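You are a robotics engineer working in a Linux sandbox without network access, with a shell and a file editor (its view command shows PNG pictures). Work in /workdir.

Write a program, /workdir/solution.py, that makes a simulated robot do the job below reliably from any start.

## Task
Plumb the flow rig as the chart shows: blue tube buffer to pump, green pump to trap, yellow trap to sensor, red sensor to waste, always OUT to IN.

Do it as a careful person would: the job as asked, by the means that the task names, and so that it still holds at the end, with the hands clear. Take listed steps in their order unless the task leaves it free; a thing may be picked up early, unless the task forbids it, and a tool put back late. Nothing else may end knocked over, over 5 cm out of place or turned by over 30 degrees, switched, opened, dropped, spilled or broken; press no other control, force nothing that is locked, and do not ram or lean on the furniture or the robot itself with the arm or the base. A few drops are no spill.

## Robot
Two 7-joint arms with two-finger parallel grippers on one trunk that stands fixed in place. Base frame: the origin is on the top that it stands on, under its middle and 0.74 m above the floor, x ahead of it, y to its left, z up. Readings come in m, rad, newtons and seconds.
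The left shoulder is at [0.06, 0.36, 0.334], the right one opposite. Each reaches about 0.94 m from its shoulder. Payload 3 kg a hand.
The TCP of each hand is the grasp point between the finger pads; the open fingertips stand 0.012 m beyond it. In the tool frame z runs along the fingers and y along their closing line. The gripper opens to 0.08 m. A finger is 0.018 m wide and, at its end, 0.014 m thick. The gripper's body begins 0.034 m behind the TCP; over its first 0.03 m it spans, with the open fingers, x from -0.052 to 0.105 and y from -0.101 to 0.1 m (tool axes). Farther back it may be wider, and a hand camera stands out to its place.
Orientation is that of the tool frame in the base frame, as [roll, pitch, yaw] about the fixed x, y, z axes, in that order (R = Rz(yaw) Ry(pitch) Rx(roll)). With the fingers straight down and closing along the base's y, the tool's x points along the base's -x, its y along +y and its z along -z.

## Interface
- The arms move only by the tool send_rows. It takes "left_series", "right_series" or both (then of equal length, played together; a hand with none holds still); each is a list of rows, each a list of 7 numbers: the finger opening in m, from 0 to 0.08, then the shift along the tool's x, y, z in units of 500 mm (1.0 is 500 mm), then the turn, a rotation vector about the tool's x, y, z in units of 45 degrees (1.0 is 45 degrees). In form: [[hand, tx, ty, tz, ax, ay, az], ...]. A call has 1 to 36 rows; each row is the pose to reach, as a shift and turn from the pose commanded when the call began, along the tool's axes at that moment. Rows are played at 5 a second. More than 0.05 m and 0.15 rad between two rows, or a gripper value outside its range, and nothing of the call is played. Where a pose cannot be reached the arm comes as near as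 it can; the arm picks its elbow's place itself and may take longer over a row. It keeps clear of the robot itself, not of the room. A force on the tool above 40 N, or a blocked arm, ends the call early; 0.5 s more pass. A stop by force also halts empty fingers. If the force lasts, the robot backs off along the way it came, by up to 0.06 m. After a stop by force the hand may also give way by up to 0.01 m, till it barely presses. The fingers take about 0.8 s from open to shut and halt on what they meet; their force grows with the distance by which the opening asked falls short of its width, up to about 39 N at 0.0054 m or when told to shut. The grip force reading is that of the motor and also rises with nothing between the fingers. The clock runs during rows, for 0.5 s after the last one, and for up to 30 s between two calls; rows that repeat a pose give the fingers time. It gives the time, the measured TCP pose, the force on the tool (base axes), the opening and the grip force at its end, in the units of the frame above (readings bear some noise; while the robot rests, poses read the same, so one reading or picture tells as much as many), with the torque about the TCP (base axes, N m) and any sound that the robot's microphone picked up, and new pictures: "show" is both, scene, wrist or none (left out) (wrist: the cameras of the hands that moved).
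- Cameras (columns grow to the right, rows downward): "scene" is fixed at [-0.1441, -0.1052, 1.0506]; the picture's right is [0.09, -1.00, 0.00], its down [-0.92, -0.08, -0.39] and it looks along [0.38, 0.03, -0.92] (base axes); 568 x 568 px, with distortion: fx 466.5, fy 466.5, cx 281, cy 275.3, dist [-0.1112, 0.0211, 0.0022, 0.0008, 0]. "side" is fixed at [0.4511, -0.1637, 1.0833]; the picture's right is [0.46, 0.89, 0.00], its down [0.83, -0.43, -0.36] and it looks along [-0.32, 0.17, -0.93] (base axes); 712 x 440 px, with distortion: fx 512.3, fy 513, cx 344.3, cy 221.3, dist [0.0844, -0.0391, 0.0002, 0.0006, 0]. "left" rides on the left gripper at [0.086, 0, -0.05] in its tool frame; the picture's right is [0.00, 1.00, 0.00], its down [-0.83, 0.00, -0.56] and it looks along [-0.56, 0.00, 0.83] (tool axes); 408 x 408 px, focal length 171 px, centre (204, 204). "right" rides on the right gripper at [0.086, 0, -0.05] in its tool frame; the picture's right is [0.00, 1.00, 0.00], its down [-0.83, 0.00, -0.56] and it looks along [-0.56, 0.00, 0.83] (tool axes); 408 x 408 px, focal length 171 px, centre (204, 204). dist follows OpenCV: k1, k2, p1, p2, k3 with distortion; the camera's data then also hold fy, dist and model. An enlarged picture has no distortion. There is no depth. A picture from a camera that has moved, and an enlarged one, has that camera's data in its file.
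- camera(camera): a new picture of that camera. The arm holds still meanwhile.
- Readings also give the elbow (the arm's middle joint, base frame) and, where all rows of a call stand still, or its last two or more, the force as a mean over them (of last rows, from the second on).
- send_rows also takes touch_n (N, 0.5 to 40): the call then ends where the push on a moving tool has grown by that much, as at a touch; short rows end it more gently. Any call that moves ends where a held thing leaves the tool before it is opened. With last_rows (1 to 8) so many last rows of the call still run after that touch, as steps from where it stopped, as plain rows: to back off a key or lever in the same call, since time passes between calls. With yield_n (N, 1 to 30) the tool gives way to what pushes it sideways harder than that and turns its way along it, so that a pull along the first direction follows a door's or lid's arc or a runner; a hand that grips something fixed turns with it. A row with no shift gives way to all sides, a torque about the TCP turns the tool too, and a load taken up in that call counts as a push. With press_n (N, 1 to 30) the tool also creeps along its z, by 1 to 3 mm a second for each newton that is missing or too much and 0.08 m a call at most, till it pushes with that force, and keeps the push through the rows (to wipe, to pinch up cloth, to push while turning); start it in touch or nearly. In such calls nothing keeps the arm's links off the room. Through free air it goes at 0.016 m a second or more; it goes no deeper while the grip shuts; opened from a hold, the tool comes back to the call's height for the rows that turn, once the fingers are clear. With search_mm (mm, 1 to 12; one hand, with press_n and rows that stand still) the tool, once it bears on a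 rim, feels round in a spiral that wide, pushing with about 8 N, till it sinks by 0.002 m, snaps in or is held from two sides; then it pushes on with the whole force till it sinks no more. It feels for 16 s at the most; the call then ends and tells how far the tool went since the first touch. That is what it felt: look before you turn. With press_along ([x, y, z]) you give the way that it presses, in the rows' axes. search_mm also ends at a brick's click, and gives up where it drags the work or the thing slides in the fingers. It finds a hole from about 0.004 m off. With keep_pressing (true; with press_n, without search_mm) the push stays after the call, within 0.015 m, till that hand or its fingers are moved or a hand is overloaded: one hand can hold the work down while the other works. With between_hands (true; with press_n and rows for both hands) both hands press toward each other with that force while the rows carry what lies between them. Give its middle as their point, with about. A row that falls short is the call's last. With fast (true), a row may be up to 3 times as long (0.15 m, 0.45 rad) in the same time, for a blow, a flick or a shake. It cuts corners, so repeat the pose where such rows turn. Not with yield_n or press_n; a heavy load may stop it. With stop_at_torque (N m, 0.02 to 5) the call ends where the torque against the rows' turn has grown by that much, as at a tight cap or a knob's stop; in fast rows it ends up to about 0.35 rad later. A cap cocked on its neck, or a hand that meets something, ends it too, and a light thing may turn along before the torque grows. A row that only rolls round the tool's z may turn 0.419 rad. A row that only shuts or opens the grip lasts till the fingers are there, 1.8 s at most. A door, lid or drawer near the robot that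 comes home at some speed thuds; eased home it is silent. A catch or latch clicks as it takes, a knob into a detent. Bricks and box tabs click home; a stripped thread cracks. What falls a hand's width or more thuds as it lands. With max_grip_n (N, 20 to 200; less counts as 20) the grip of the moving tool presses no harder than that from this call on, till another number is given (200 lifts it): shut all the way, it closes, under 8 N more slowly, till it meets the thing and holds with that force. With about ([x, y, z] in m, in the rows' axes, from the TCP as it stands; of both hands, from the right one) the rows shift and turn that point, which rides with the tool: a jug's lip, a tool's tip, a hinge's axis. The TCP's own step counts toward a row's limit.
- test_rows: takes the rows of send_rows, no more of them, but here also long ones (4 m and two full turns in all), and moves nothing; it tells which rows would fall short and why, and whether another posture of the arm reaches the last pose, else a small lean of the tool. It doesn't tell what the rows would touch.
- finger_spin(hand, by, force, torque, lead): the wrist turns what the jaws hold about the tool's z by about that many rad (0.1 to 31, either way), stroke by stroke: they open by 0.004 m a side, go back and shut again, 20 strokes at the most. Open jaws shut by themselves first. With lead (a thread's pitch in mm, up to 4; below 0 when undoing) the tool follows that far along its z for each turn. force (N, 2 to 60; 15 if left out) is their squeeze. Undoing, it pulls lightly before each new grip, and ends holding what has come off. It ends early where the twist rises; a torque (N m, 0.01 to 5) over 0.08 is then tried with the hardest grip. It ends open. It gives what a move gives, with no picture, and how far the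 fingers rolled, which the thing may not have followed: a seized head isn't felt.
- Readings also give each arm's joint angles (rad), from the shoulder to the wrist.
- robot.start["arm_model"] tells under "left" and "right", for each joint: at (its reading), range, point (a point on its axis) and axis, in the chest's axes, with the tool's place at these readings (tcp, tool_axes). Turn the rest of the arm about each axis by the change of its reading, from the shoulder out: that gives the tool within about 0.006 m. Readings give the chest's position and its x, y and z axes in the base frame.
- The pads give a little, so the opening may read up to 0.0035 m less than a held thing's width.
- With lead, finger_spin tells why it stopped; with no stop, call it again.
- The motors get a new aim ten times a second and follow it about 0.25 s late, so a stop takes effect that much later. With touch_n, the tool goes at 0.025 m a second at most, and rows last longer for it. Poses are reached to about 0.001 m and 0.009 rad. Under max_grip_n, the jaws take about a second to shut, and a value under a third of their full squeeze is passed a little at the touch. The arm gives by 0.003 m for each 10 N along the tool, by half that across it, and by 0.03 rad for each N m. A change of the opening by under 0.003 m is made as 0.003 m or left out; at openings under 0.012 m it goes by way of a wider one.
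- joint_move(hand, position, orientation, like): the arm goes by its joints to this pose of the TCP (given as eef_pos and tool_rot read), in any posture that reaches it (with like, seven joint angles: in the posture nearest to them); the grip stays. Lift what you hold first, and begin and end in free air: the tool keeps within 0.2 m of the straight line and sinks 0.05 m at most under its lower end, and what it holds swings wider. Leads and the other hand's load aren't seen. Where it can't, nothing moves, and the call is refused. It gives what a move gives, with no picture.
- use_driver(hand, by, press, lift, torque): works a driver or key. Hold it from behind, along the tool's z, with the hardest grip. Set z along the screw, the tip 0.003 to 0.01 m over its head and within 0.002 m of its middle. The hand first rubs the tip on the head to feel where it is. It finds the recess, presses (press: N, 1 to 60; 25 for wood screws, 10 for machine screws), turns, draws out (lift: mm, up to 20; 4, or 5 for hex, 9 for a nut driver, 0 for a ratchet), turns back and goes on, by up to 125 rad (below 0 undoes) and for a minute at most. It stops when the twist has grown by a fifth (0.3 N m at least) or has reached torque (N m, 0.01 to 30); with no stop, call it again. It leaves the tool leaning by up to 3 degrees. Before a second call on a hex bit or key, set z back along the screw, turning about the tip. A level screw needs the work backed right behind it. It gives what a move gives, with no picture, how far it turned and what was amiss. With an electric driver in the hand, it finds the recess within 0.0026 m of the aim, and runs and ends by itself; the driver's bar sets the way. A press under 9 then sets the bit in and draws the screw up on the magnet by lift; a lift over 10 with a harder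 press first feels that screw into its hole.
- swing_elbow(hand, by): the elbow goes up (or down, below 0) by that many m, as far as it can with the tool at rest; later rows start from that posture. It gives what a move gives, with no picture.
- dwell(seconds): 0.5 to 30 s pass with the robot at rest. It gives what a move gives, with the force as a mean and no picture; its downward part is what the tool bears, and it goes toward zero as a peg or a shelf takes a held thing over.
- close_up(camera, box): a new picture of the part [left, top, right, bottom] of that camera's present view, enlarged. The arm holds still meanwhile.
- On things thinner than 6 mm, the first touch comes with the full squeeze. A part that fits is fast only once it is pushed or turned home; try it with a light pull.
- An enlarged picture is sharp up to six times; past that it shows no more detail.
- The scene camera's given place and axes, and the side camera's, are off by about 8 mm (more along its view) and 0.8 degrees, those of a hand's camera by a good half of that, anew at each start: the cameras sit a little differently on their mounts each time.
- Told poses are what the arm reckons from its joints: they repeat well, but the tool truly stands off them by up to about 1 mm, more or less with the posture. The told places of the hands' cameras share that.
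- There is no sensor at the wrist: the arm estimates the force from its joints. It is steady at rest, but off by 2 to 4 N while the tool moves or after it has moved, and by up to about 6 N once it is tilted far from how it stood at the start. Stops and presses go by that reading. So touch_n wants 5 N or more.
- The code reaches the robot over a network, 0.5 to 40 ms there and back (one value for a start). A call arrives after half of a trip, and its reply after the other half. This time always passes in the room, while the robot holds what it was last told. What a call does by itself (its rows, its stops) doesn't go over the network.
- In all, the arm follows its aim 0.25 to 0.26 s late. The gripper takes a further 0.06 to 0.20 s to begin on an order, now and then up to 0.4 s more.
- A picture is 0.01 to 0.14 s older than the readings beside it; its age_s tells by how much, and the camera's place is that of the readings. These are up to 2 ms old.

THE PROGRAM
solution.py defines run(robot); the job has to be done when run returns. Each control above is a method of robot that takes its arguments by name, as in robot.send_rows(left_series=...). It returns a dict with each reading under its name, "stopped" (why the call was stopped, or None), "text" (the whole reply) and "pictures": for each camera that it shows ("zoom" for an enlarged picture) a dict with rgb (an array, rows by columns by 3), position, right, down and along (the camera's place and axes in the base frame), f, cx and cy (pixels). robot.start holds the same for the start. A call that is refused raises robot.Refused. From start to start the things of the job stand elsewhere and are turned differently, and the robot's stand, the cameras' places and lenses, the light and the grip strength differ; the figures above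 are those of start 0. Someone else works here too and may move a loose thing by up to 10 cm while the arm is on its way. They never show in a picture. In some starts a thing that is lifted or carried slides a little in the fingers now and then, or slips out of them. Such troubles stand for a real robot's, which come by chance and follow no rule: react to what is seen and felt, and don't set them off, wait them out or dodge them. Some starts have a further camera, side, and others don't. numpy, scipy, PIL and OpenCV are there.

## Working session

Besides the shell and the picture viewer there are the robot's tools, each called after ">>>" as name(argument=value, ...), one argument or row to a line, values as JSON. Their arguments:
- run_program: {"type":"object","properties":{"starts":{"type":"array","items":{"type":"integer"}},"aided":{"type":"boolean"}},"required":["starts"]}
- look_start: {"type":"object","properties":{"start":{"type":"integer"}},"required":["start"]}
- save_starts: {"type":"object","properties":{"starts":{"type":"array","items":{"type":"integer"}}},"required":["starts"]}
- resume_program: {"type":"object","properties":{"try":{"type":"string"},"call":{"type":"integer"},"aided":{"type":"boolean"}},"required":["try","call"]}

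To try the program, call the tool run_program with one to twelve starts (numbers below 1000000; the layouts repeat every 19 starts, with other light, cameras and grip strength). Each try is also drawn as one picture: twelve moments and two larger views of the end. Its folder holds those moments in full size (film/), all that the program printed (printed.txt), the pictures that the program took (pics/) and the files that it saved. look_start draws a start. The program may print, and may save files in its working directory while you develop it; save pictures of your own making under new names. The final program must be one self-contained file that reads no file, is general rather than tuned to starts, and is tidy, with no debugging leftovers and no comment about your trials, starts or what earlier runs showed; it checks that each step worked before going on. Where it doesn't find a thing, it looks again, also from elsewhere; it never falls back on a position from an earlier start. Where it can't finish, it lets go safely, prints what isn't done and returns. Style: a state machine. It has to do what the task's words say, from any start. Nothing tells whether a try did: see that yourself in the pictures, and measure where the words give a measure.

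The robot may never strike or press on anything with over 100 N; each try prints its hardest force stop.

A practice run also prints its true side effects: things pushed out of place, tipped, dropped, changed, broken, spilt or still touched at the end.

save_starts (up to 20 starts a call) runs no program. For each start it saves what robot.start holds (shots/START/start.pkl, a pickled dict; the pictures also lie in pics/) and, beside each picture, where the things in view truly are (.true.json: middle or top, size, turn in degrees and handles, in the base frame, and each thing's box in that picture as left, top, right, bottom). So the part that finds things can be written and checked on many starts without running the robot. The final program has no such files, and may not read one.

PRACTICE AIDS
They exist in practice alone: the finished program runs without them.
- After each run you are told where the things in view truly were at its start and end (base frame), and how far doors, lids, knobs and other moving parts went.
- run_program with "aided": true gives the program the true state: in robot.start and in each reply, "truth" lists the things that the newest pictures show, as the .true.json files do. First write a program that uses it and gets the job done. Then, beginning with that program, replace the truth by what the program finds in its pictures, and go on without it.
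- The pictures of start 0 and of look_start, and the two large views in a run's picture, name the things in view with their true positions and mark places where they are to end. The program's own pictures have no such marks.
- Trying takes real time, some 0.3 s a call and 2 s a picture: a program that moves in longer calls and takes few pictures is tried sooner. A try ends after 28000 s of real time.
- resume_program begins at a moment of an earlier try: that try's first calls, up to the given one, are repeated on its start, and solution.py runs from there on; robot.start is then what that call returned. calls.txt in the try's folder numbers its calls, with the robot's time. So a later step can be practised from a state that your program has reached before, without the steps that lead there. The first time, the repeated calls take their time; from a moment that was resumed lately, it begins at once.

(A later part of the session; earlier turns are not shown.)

```bash
cd /workdir && wc -l src/*.py && cat src/a_model.py src/c_plan.py
```

```text
  191 src/a_model.py
  377 src/b_see.py
  174 src/c_plan.py
  125 src/d_move.py
  607 src/e_job.py
 1474 total
"""Plumb the flow rig: join each module's OUT to the next one's IN with the tube of its colour.

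The program is a state machine (class Plumber). Each hand's camera is first calibrated on the
rig's ports. Then each connector is looked for, measured from three sides, gripped by its collar
(after being laid out afresh if it lies badly), carried to its port and pressed in until it snaps.
Lengths are in metres and angles in degrees, in the base frame unless a comment says otherwise.
"""
import contextlib
import itertools
from dataclasses import dataclass, field, replace

import cv2
import numpy as np
from scipy.optimize import least_squares
from scipy.spatial.transform import Rotation

# The job: the colour of each tube, the module whose OUT it leaves and the one whose IN it enters.
JOB = (("blue", "BUFFER", "PUMP"), ("green", "PUMP", "TRAP"),
       ("yellow", "TRAP", "SENSOR"), ("red", "SENSOR", "WASTE"))

# The build of the rig. Its frame: x into the panel, y along it to the left, z up from the table.
MODULES = ("BUFFER", "TRAP", "PUMP", "SENSOR", "WASTE")
MODULE_PITCH, MODULE_WIDTH, MODULE_DEPTH, MODULE_HEIGHT = 0.112, 0.096, 0.095, 0.085
MODULE_TOPS = {"BUFFER": (0.031, 0.19), "TRAP": (0.0185, 0.14), "PUMP": (0.031, 0.11),
               "SENSOR": (0.036, 0.098), "WASTE": (0.031, 0.19)}  # radius and height
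PORT_OFFSETS = {"IN": 0.026, "OUT": -0.026}  # a module's only port is in its middle
PORT_HEIGHT, PORT_HOLE, PORT_RING = 0.047, 0.0034, 0.0082
BAND_HEIGHT = 0.0745

# A connector along its axis, from its middle: (rear, front, radius) of each part.
COLLAR, RELIEF, NOSE = (-0.013, 0.011, 0.0065), (-0.021, -0.013, 0.0035), (0.011, 0.021, 0.003)
TUBE_RADIUS, TUBE_LENGTH = 0.0023, 0.36

# Paints after white balance: hue, its tolerance, and the saturations of "none" and "all".
PAINTS = {"blue": (226, 14, 0.20, 0.48), "green": (132, 30, 0.12, 0.32),
          "yellow": (46, 18, 0.30, 0.58), "red": (0, 20, 0.26, 0.54)}

UP = np.array([0.0, 0.0, 1.0])
CIRCLE = np.array([[np.cos(turn), np.sin(turn)] for turn in np.radians(np.arange(0, 360, 12))])


def unit(vector):
    return vector / np.linalg.norm(vector, axis=-1, keepdims=True)


def wrap(angle):
    return (angle + 180.0) % 360.0 - 180.0


def grid(*ranges):
    """All combinations of the values in the ranges, along a new last axis."""
    return np.stack(np.meshgrid(*ranges, indexing="ij"), axis=-1)


def attitude(yaw=0.0, pitch=0.0, roll=0.0):
    """The axes (as columns) of a thing that points along +x, turned left, nose up and rolled."""
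    return Rotation.from_euler("ZYX", [yaw, -pitch, roll], degrees=True).as_matrix()


def tool_axes(yaw=0.0, tilt=0.0, roll=0.0):
    """Fingers down and the camera behind them; a positive tilt points the fingers forward."""
    return attitude(yaw, tilt, roll) @ np.diag([-1.0, 1.0, -1.0])


def heading_of(direction):
    return np.degrees(np.arctan2(direction[1], direction[0]))


def pitch_of(direction):
    return np.degrees(np.arcsin(np.clip(direction[2], -1.0, 1.0)))


@dataclass(frozen=True)
class Port:
    """A port of the rig and the colour that belongs in it."""
    colour: str
    module: str
    kind: str

    def __str__(self):
        return f"{self.colour} tube in {self.module} {self.kind}"

    @property
    def partner(self):
        """The port for the tube's other end."""
        return next(port for port in PORTS if port.colour == self.colour and port != self)


PORTS = [Port(colour, module, kind) for colour, source, sink in JOB
         for module, kind in ((source, "OUT"), (sink, "IN"))]


@dataclass
class Pose:
    position: np.ndarray
    axes: np.ndarray

    def __matmul__(self, other):
        return Pose(self.place(other.position), self.axes @ other.axes)

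    def place(self, points):
        return self.position + np.asarray(points) @ self.axes.T

    def inverse(self):
        return Pose(-self.position @ self.axes, self.axes.T)

    def shifted(self, shift):
        return Pose(self.position + shift, self.axes)

    def drawn_back(self, distance):
        return self.shifted(-distance * self.axes[:, 2])

    def at_height(self, z):
        return self.shifted((z - self.position[2]) * UP)

    def is_near(self, other, distance, turn):
        return (np.linalg.norm(self.position - other.position) < distance
                and np.abs(self.axes - other.axes).max() < np.radians(turn))

    def towards(self, goal, step, turn=0.12):
        """Poses on the straight way to the goal, at most step (m) and turn (rad) apart."""
        shift = goal.position - self.position
        twist = Rotation.from_matrix(self.axes.T @ goal.axes).as_rotvec()
        count = int(max(np.linalg.norm(shift) / step, np.linalg.norm(twist) / turn)) + 1
        return [Pose(self.position + part * shift,
                     self.axes @ Rotation.from_rotvec(part * twist).as_matrix())
                for part in np.arange(1, count + 1) / count]


@dataclass
class Connector:
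    centre: np.ndarray
    axis: np.ndarray  # from the tube to the nose
    quality: float = 1.0

    def at(self, along):
        return self.centre + np.multiply.outer(along, self.axis)

    def rims(self, rear, front, radius):
        """Points round the two ends of a cylinder on the connector's axis."""
        side = unit(np.cross(self.axis, UP + [1e-3, 0.0, 0.0]))
        ring = CIRCLE @ np.array([side, np.cross(self.axis, side)])
        return (self.at([rear, front])[:, None] + radius * ring).reshape(-1, 3)


class Rig:
    """Where the rig stands: the middle of its panel's foot, and its turn."""

    def __init__(self, x, y, z, yaw):
        self.pose = np.array([x, y, z, yaw])
        self.origin, self.yaw, self.axes = self.pose[:3], yaw, attitude(yaw)
        self.inward = self.axes[:, 0]

    def to_base(self, points):
        return self.origin + np.asarray(points) @ self.axes.T

    def to_rig(self, points):
        return (np.asarray(points) - self.origin) @ self.axes

    @staticmethod
    def module_y(module):
        return MODULE_PITCH * ((len(MODULES) - 1) / 2 - MODULES.index(module))

    @classmethod
    def port_y(cls, port):
        paired = sum(other.module == port.module for other in PORTS) > 1
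        return cls.module_y(port.module) + paired * PORT_OFFSETS[port.kind]

    def mouth(self, port):
        return self.to_base([0.0, self.port_y(port), PORT_HEIGHT])

    def seat(self, port):
        """A connector that is home in this port."""
        return Connector(self.mouth(port) - COLLAR[1] * self.inward, self.inward)

    def clearance(self, points, plugged):
        """The least distance of the points from the rig and from the plugged connectors."""
        half = self.module_y(MODULES[0]) + MODULE_PITCH / 2
        reach = (COLLAR[1] - RELIEF[0]) / 2
        # Upright blocks: middle x and y, half length and width, a radius round that, and height.
        blocks = [(MODULE_DEPTH / 2, 0.0, MODULE_DEPTH / 2, half, 0.0, MODULE_HEIGHT)]
        blocks += [(0.046, self.module_y(module), 0.0, 0.0, radius, height)
                   for module, (radius, height) in MODULE_TOPS.items()]
        blocks += [(-reach, self.port_y(port), reach, COLLAR[2], 0.0, PORT_HEIGHT + COLLAR[2])
                   for port in plugged]
        blocks, local = np.array(blocks), self.to_rig(points)[:, None]
        beside = np.maximum(np.abs(local[..., :2] - blocks[:, :2]) - blocks[:, 2:4], 0.0)
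        beside = np.maximum(np.linalg.norm(beside, axis=-1) - blocks[:, 4], 0.0)
        return float(np.hypot(beside, np.maximum(local[..., 2] - blocks[:, 5], 0.0)).min())


# ---------------------------------------------------------------------------------------------
# Planning grips
# ---------------------------------------------------------------------------------------------

PLUG_SPOT = -0.007  # where along a connector it is held for plugging
MOST_LEAN = 36.0
HOVER = 0.04
PAD_HALF, PAD_TIP, PAD_THICKNESS = 0.009, 0.012, 0.014
WRIST_BACK = 0.21  # from the tool's point to the wrist
# Level shifts, forward and sideways, at which the fingers may come down beside a hanging tube.
SIDESTEPS = grid(0.008 * np.arange(-4, 5), 0.006 * np.arange(-5, 6), [0.0]).reshape(-1, 3)

# Points on the underside of the hand's body, its sensor box, its camera and the wrist (tool axes).
_ACROSS = np.linspace(-0.1, 0.1, 21)
_ROUND = np.array([attitude(yaw)[:, 0] for yaw in range(0, 360, 30)])
HAND_BODY = np.concatenate([points.reshape(-1, 3) for points in (
    grid([-0.019, 0.0, 0.019], _ACROSS, [-0.034]), grid([-0.03, 0.03], _ACROSS[::2], [-0.07]),
    grid([-0.052], [-0.016, 0.0, 0.016], [-0.049, -0.086]),
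    grid([0.0975], [-0.02, 0.0, 0.02], [-0.055]), grid([0.074, 0.109], [-0.02, 0.02], [-0.07]),
    0.045 * _ROUND - 0.107 * UP, 0.055 * _ROUND - 0.16 * UP, 0.075 * _ROUND - WRIST_BACK * UP)])


def hand_points(pose, opening):
    sides = np.array([-1.0, 1.0])
    faces = np.outer(sides, opening / 2 + np.array([0, PAD_THICKNESS])).ravel()
    tips = grid(PAD_HALF * sides, faces, [PAD_TIP, -0.005])
    roots = grid(0.011 * sides, sides * (opening / 2 + 0.026), [-0.03])
    return pose.place(np.concatenate([tips.reshape(-1, 3), roots.reshape(-1, 3), HAND_BODY]))


def lowest_height(axes):
    """The height of the tool's point at which the fingertips just clear the table."""
    return PAD_TIP * abs(axes[2, 2]) + PAD_HALF * abs(axes[2, 0]) + 0.0008


def strain(pose):
    """The cost of a pose that brings the wrist close to the trunk or turns it far."""
    wrist = pose.drawn_back(WRIST_BACK).position
    yaw = abs(heading_of(-pose.axes[:, 0]))
    return 25.0 * max(0.115 - wrist[0], 0.0) + 0.025 * max(yaw - 35.0, 0.0)


def intrusion(points, radii, half_x, half_y, bottom):
    """How far balls at these points (tool axes) reach into a box that comes down to bottom."""
    x, y, z = np.moveaxis(points, -1, 0)
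    inside = np.minimum.reduce([half_x - np.abs(x), half_y - np.abs(y), bottom - z]) + radii
    return inside.max(axis=-1, initial=0.0)


@dataclass
class Grip:
    """A way to take hold of a connector, or of its tube at the distance -spot behind it."""
    connector: Connector
    spot: float
    point: np.ndarray
    pose: Pose
    opening: float
    held: Pose  # of the connector in the tool's frame, once the jaws have turned it into line
    cost: float = 0.0
    fit_to_plug: bool = False
    presses: int = 0
    sidestep: np.ndarray = field(default_factory=lambda: np.zeros(3))

    @property
    def crest(self):
        """The height at which the fingertips pass over what is to be gripped."""
        return self.point[2] + (COLLAR[2] if self.on_collar else RELIEF[2]) + 0.0015

    @property
    def way_in(self):
        """Poses that lead down at the sidestep, level to above the grip, and down to it."""
        rise = self.crest + lowest_height(self.pose.axes) - self.pose.position[2]
        near = self.pose.drawn_back(rise / -self.pose.axes[2, 2])
        slide = [near.shifted(self.sidestep), near] if self.sidestep.any() else []
        return [self.pose.drawn_back(HOVER).shifted(self.sidestep), *slide, self.pose]

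    @property
    def on_collar(self):
        return self.spot > RELIEF[0]

    @property
    def facing(self):
        """Whether the nose points away from the camera, as it must for plugging."""
        return self.held.axes[0, 0] < 0

    @property
    def lean(self):
        """How far the fingers point toward the nose; that keeps the hand off the rig's bottles."""
        return pitch_of(self.held.axes[:, 0])

    @property
    def widths(self):
        """The least and the most that the jaws read when they hold this and nothing else."""
        return 0.009 if self.on_collar else 0.0015, 0.0135 if self.spot > -0.03 else 0.0075


def make_grip(connector, spot, point, way, yaw, tilt, lift):
    """The grip at a point where connector or tube runs along way, the hand turned by yaw."""
    axes = tool_axes(yaw, tilt)
    pose = Pose(np.r_[point[:2], max(point[2] + lift, lowest_height(axes))], axes)
    heading = yaw if abs(wrap(yaw - heading_of(way))) < 90 else yaw + 180
    lying = Pose(point, attitude(heading, pitch_of(way) if spot > RELIEF[0] else 0.0))
    skew = np.radians(wrap(heading - heading_of(way)))
    width = 2 * COLLAR[2] if spot > RELIEF[0] - PAD_HALF else 2 * RELIEF[2]
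    opening = width / np.cos(skew) + 2 * PAD_HALF * abs(np.tan(skew)) + 0.008
    held = pose.inverse() @ lying.shifted(-spot * lying.axes[:, 0])
    return Grip(connector, spot, point, pose, opening, held, 1.4 * abs(skew))


def plan_way_in(grip, cloud, rig, plugged):
    """Choose the grip's sidestep. Returns the cost of the tubes that the hand meets on its way.

    A tube that hangs higher than the connector is nudged aside by the fingers' outsides."""
    points, radii = grip.pose.inverse().place(cloud[:, :3]), cloud[:, 3]
    fingers = np.array([PAD_HALF + 0.001, grip.opening / 2 + PAD_THICKNESS + 0.001, PAD_TIP])
    body = max(intrusion(points, radii, 0.02, 0.1, -0.034),
               intrusion(points - [0.092, 0.0, 0.0], radii, 0.02, 0.02, -0.055))
    lying = cloud[:, 2] < grip.crest + 0.001
    tips = intrusion(points[lying], radii[lying], *fingers)
    cost = 30 * min(body, 0.03) + 1500 * min(tips, 0.004)
    hanging = ~lying & (np.abs(points[:, :2]).max(axis=1) < 0.065)
    shifts = SIDESTEPS @ attitude(heading_of(-grip.pose.axes[:, 0])).T
    met = intrusion(points[hanging] - (shifts @ grip.pose.axes)[:, None], radii[hanging] + 0.001,
                    *fingers)
    price = 35 + 4000 * max(rig.to_rig(grip.point)[0] + 0.075, 0.0)  # dear where tubes begin
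    costs = 1200 * np.minimum(met, 0.005) + price * np.linalg.norm(shifts, axis=1)
    for index in np.argsort(costs)[:12]:
        grip.sidestep = shifts[index]
        if all(rig.clearance(hand_points(pose, grip.opening), plugged) > 0.003
               for pose in grip.way_in[:-1]):
            return cost + costs[index]
    return np.inf


def room_at_port(grip, rig, port):
    """How far the hand stays off the rig when it pushes the connector home; 0 if it can't."""
    if not grip.facing or abs(grip.spot - PLUG_SPOT) > 0.004 or grip.lean > MOST_LEAN:
        return 0.0
    home = Pose(rig.seat(port).centre, rig.axes) @ grip.held.inverse()
    return rig.clearance(home.place(HAND_BODY), ())


def possible_grips(connector, port, own_cloud, other_cloud, rig, plugged):
    """Every grip on this connector or its tube that keeps the hand off the rig, with its cost."""
    trace = trace_tube(connector, own_cloud)
    spots = [(spot, connector.at(spot), connector.axis)
             for spot in (PLUG_SPOT, -0.0105, -0.001, 0.005, -0.016)]
    spots += [(-distance, point, way) for distance, point, way in trace[1::2]]
    line = np.array(list(connector.at(np.arange(RELIEF[0], NOSE[1], 0.003)))
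                    + [point for _, point, _ in trace])
    apart = np.linalg.norm((own_cloud[:, None, :3] - line) * [1, 1, 0.3], axis=2).min(axis=1)
    cloud = np.concatenate([own_cloud[apart > 0.006], other_cloud])
    grips = []
    for (spot, point, way), flip, skew in itertools.product(spots, (0, 180), range(-30, 31, 10)):
        yaw = wrap(heading_of(way) + flip + skew)
        manners = [(tilt, 0.007) for tilt in (-28.0, -15.0, 0.0, 13.0)]  # tilt and lift
        if spot > RELIEF[0]:
            manners += [(tilt, 0.009) for tilt in (7.0, 18.0, 22.0, 26.0, 30.0)] + [(0.0, 0.0103)]
        for tilt, lift in manners if abs(yaw) < 115 else ():
            grip = make_grip(connector, spot, point, way, yaw, tilt, lift)
            room = rig.clearance(hand_points(grip.pose, grip.opening), plugged)
            if room < 0.003:
                continue
            spare = room_at_port(grip, rig, port) if lift < 0.01 else 0.0
            grip.fit_to_plug = spare > 0.004
            grip.cost += plan_way_in(grip, cloud, rig, plugged) + strain(grip.pose)
            grip.cost += 100 * max(0.007 - room, 0) + 0.004 * abs(tilt - 13.0) + (lift > 0.01)
            grip.cost += 40 * abs(spot - PLUG_SPOT) if grip.on_collar else 2.0 - 15 * spot
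            grip.cost += 60 * max(0.0075 - spare, 0.0) + 0.08 * max(grip.lean - 27.0, 0.0)
            grip.cost += 1.2 * (not grip.fit_to_plug) + 1.5 * (not grip.facing)
            grips.append(grip)
    return [grip for grip in grips if grip.cost < np.inf]
```

```bash
cd /workdir && cat src/d_move.py && cat dev/wrap.py dev/build.sh
```

```text
# ---------------------------------------------------------------------------------------------
# Moving
# ---------------------------------------------------------------------------------------------

CAMERA_PLACE = np.array([0.086, 0.0, -0.05])
CAMERA_AXES = np.array([[0.0, 1.0, 0.0], [-0.827, 0.0, -0.563], [-0.563, 0.0, 0.827]])
CAMERA_FOCAL, CAMERA_SIZE = 171.0, 408
PARK_JOINTS = [0.95, -0.26, -0.55, 1.75, -0.14, 1.62, 0.41]  # the shoulder turned out of the way
WORK_JOINTS = [1.2, -0.3, 0.0, 2.55, 0.0, 0.95, 1.1]  # the elbow on top
TRAVEL_HEIGHTS = (0.076, 0.1, 0.13, 0.17, 0.22)


class Setback(Exception):
    """A step didn't work; the message says how."""


class Arm:
    """One arm with its hand and camera. side is +1 for the left arm and -1 for the right."""

    def __init__(self, robot, readings, name, side):
        self.robot, self.readings, self.name, self.side = robot, readings, name, side
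        self.opening = min(readings[name + "_width"], 0.08)
        self.mount, self.white, self.rig = np.zeros(6), None, None
        self.park_pose = Pose(np.array([0.52, 0.22 * side, 0.55]), tool_axes())
        self.ready_pose = Pose(np.array([0.25, -0.02 * side, 0.29]), tool_axes())
        self.heard, self.heard_pop = "", False

    @property
    def pose(self):
        turn = Rotation.from_euler("xyz", self.readings[self.name + "_tool_rot"])
        return Pose(np.array(self.readings[self.name + "_eef_pos"]), turn.as_matrix())

    @property
    def width(self):
        return self.readings[self.name + "_width"]

    @property
    def twisted(self):
        """Whether the upper arm has crept round so far that the elbow might swing outward."""
        return abs(self.readings[self.name + "_joint angles"][2]) > 0.6

    def note(self, reply):
        self.readings.update(reply)
        self.heard = str(reply.get("heard", ""))
        self.heard_pop |= "pop" in self.heard
        return reply

    def series(self, poses):
        back, rows = self.pose.inverse(), []
        for pose in poses:
            local = back @ pose
            turn = Rotation.from_matrix(local.axes).as_rotvec() / (np.pi / 4)
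            rows.append([float(value) for value in (self.opening, *local.position / 0.5, *turn)])
        return {self.name + "_series": rows}

    def send(self, poses, **options):
        return self.note(self.robot.send_rows(**self.series(poses), **options))

    def path(self, goals, step):
        return [pose for start, goal in zip((self.pose, *goals), goals)
                for pose in start.towards(goal, step)]

    def move(self, *goals, step=0.04):
        """Go through free air from goal to goal and come to rest at the last."""
        poses = self.path(goals, step) + [goals[-1]] * 2
        for first in range(0, len(poses), 36):
            stopped = self.send(poses[first:first + 36])["stopped"]
            if stopped:
                raise Setback(stopped)

    def miss(self, goal):
        """How far the fingertips and the hand are from where they should be."""
        probes = np.array([[0.0, 0.0, 0.0], [0.0, 0.1, -0.03], [0.1, 0.0, -0.05]])
        return np.linalg.norm(self.pose.place(probes) - goal.place(probes), axis=1).max()

    def feel_to(self, *goals):
        """Go slowly from goal to goal, ending at a touch. Returns how far short the hand is."""
        poses = self.path(goals, max(0.005, self.miss(goals[-1]) / 30)) + [goals[-1]]
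        self.send(poses[:36], touch_n=7.0)
        return np.linalg.norm(self.pose.position - goals[-1].position)

    def push(self, poses, direction, **options):
        """Go through the poses while pushing firmly that way. Returns whether something snapped."""
        along = (direction @ self.pose.axes).tolist()
        self.send(poses, press_n=30, press_along=along, **options)
        return "snap" in self.heard

    def set_opening(self, opening):
        self.opening = opening
        self.send([self.pose] * 2)

    def can_reach(self, *poses):
        return "fall short" not in self.robot.test_rows(**self.series(poses))["text"]

    def swing_to(self, pose, joints):
        """Go by the joints to a pose high above the rig, into the posture nearest the given one."""
        turn = Rotation.from_matrix(pose.axes).as_euler("xyz")
        reply = self.note(self.robot.joint_move(hand=self.name, position=pose.position.tolist(),
                                                orientation=turn.tolist(), like=joints))
        if reply["stopped"] or self.miss(pose) > 0.02:
            raise Setback(reply["stopped"] or f"the {self.name} arm fell short")

    def look(self, points=None):
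        """A picture from this hand's camera, enlarged about the points if any are given."""
        if points is None:
            picture = self.note(self.robot.camera(camera=self.name))["pictures"][self.name]
        else:
            local = self.pose.inverse().place(points) - CAMERA_PLACE - self.mount[:3]
            local = local @ CAMERA_AXES.T
            pixels = CAMERA_SIZE / 2 + CAMERA_FOCAL * local[:, :2] / np.maximum(local[:, 2:], 0.02)
            pixels = np.clip(pixels, 0, CAMERA_SIZE)
            half = max(np.ptp(pixels, axis=0).max(), CAMERA_SIZE / 6) / 2
            middle = np.clip((pixels.min(0) + pixels.max(0)) / 2, half, CAMERA_SIZE - half)
            box = [int(value) for value in (*(middle - half), *(middle + half))]
            picture = self.note(self.robot.close_up(camera=self.name, box=box))["pictures"]["zoom"]
        if self.white is None:
            self.white = white_of(picture)
        return View(picture, self.pose.axes, self.mount, self.white)


def around(point, reach, height=0.0):
    """The corners of a box about a point."""
    return point + grid([-reach, reach], [-reach, reach], [-height, height]).reshape(-1, 3)




# ======================= development logging (not part of the final program) =======================
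import pickle as _pk, time as _tm, traceback as _tb
np.set_printoptions(precision=4, suppress=True, linewidth=200)
_LOG = {'views': [], 'events': []}
_F = open('dev.txt', 'w')
def _say(*a):
    print(*a, file=_F, flush=True)
_PL = [None]; _LIMIT = 900
class _Spy:
    def __init__(s, r): s._r = r; s.start = r.start; s.Refused = r.Refused; s.truth = None; s.n = 0
    def __getattr__(s, k):
        f = getattr(s._r, k)
        def g(**kw):
            r = f(**kw); s.n += 1
            if r.get('time_s', 0) > _LIMIT: raise RuntimeError('dev time limit')
            s.t = r.get('time_s', 0)
            if r.get('truth'): s.truth = r['truth']
            if k in ('camera', 'close_up'):
                s.pic = list(r['pictures'].values())[0]
            elif k == 'test_rows':
                if 'fall short' in r['text']: _say('      test no:', r['text'][28:130])
            else:
                h = kw.get('hand') or ('left' if 'left_series' in kw else 'right')
                ex = [l for l in r['text'].split('\n') if not l.startswith(("left_", "right_", "chest", "time_s", "head")) and "joints allow" not in l]
                R = Rotation.from_euler('xyz', r[h + '_tool_rot']).as_matrix() @ np.diag([-1., 1, -1])
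                e = Rotation.from_matrix(R).as_euler('ZYX', degrees=True) * [1, -1, 1]
                _say(f"    #{s.n} {r['time_s']} {k[:4]} {h[0]} {[a for a in kw if a.endswith('_n')] or ''} p", np.array(r[h + '_eef_pos']), np.round(e, 1), 'F', r[h + '_contact_force'], 'w', r[h + '_width'], 'q', np.round(r[h + '_joint angles'], 1), 'ey', r[h + '_elbow'][1], ' | '.join(ex)[:330])
            return r
        return g
_look = Arm.look
def _look2(self, points=None):
    v = _look(self, points); pl = _PL[0]
    ok, jpg = cv2.imencode('.png', np.ascontiguousarray(self.robot.pic['rgb'][..., ::-1]))
    g = pl.grip
    _LOG['views'].append(dict({k: x for k, x in self.robot.pic.items() if k != 'rgb'}, png=jpg, n=self.robot.n, cam=self.name, state=pl._state, pos=self.pose.position, axes=self.pose.axes, mount=self.mount, white=self.white, rig=None if self.rig is None else self.rig.pose, truth=self.robot.truth, colour=pl.effort and pl.effort.port.colour, port=pl.effort and PORTS.index(pl.effort.port), held=g and (g.held.position.copy(), g.held.axes), plugged=[PORTS.index(p) for p in pl.plugged], target=pl.target))
    _say(f'    #{self.robot.n} view {len(_LOG["views"]) - 1}')
    return v
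Arm.look = _look2
_fit = fit_connector
def fit_connector(views, colour, guess, spread, rounds=2):
    c = _fit(views, colour, guess, spread, rounds)
    if len(views) == 1: _say('      fit', colour, np.round((c.centre - guess.centre) * 1000, 1), round(heading_of(c.axis) - heading_of(guess.axis), 1), round(c.quality, 2))
    return c
_mh = measure_held
def measure_held(view, colour, expected):
    p = _mh(view, colour, expected)
    ts = [t for t in _PL[0].robot.truth or [] if t['name'] == colour + ' connector']
    t = min(ts, key=lambda t: np.linalg.norm(np.array(t['centre']) - expected.position)) if ts else None
    _say('      held', None if p is None else (np.round((p.position - expected.position) * 1000, 1), round(pitch_of(p.axes[:, 0]))), 'true', t and (np.round((np.array(t['centre']) - expected.position) * 1000, 1), t['tilt'] - 90))
    return p
def _wrap_state(name):
    f = getattr(Plumber, name)
    def g(self):
        self._state = name; t = _tm.process_time()
        _say(name.upper(), self.effort and self.effort.port, self.arm and self.arm.name)
        n0 = self.robot.n
        try: r = f(self)
        except (Setback, self.robot.Refused) as e: _say('  SETBACK', e); raise
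        finally: _LOG['events'].append((name, self.effort and PORTS.index(self.effort.port), n0))
        if name == 'find_the_rig':
            for a in self.arms: _say('  rig', a.rig and a.rig.pose, a.mount)
        if name == 'seek': _say('  target', self.target)
        if name == 'survey':
            for c in self.connectors: _say('  conn', c.centre, round(heading_of(c.axis)), round(pitch_of(c.axis)), round(c.quality, 2))
            for t_ in self.robot.truth or []:
                if t_['name'] == self.effort.port.colour + ' connector': _say('  true', t_['centre'], wrap(t_['yaw'] + 90), t_['tilt'] - 90)
        if name == 'choose_grip' and r.__name__ == 'hover':
            q = self.grip; e = Rotation.from_matrix(q.pose.axes @ np.diag([-1., 1, -1])).as_euler('ZYX', degrees=True) * [1, -1, 1]
            _say('  grip', q.pose.position, np.round(e), 'spot', round(q.spot, 3), 'open', round(q.opening, 3), 'cost', round(q.cost, 2), 'plug' if q.fit_to_plug else '', 'side', np.round(q.sidestep[:2] * 1000))
        if _tm.process_time() - t > 2: _say('  cpu', round(_tm.process_time() - t, 1))
        return r
    g.__name__ = name
    setattr(Plumber, name, g)
for _n in 'clear_the_way find_the_rig choose_port seek survey choose_grip hover take lay_out carry aim press inspect reseat recover finish'.split():
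    if hasattr(Plumber, _n): _wrap_state(_n)
def run(robot):
    pl = _PL[0] = Plumber(_Spy(robot))
    try:
        pl.run()
    except Exception:
        _say(_tb.format_exc()); print(_tb.format_exc()[-500:] if 'dev time' not in _tb.format_exc() else 'DEV LIMIT')
    ev = _LOG['events']
    print(' '.join(f"{k}:" + ''.join({'seek': 's', 'survey': 'v', 'take': 't', 'lay_out': 'L', 'regrip': 'r', 'press': 'P', 'recover': '!', 'inspect': 'I', 'reseat': 'R'}.get(n, '') for n, p, _ in ev if p == k) for k in range(8)))
    _pk.dump(_LOG, open('log.pkl', 'wb'))
cd /workdir
cat src/a_model.py src/b_see.py src/c_plan.py src/d_move.py src/e_job.py > dev/clean.py
if [ "$1" = final ]; then cp dev/clean.py solution.py; else cat dev/clean.py dev/wrap.py > solution.py; fi
python3 -m py_compile solution.py && wc -l solution.py
```

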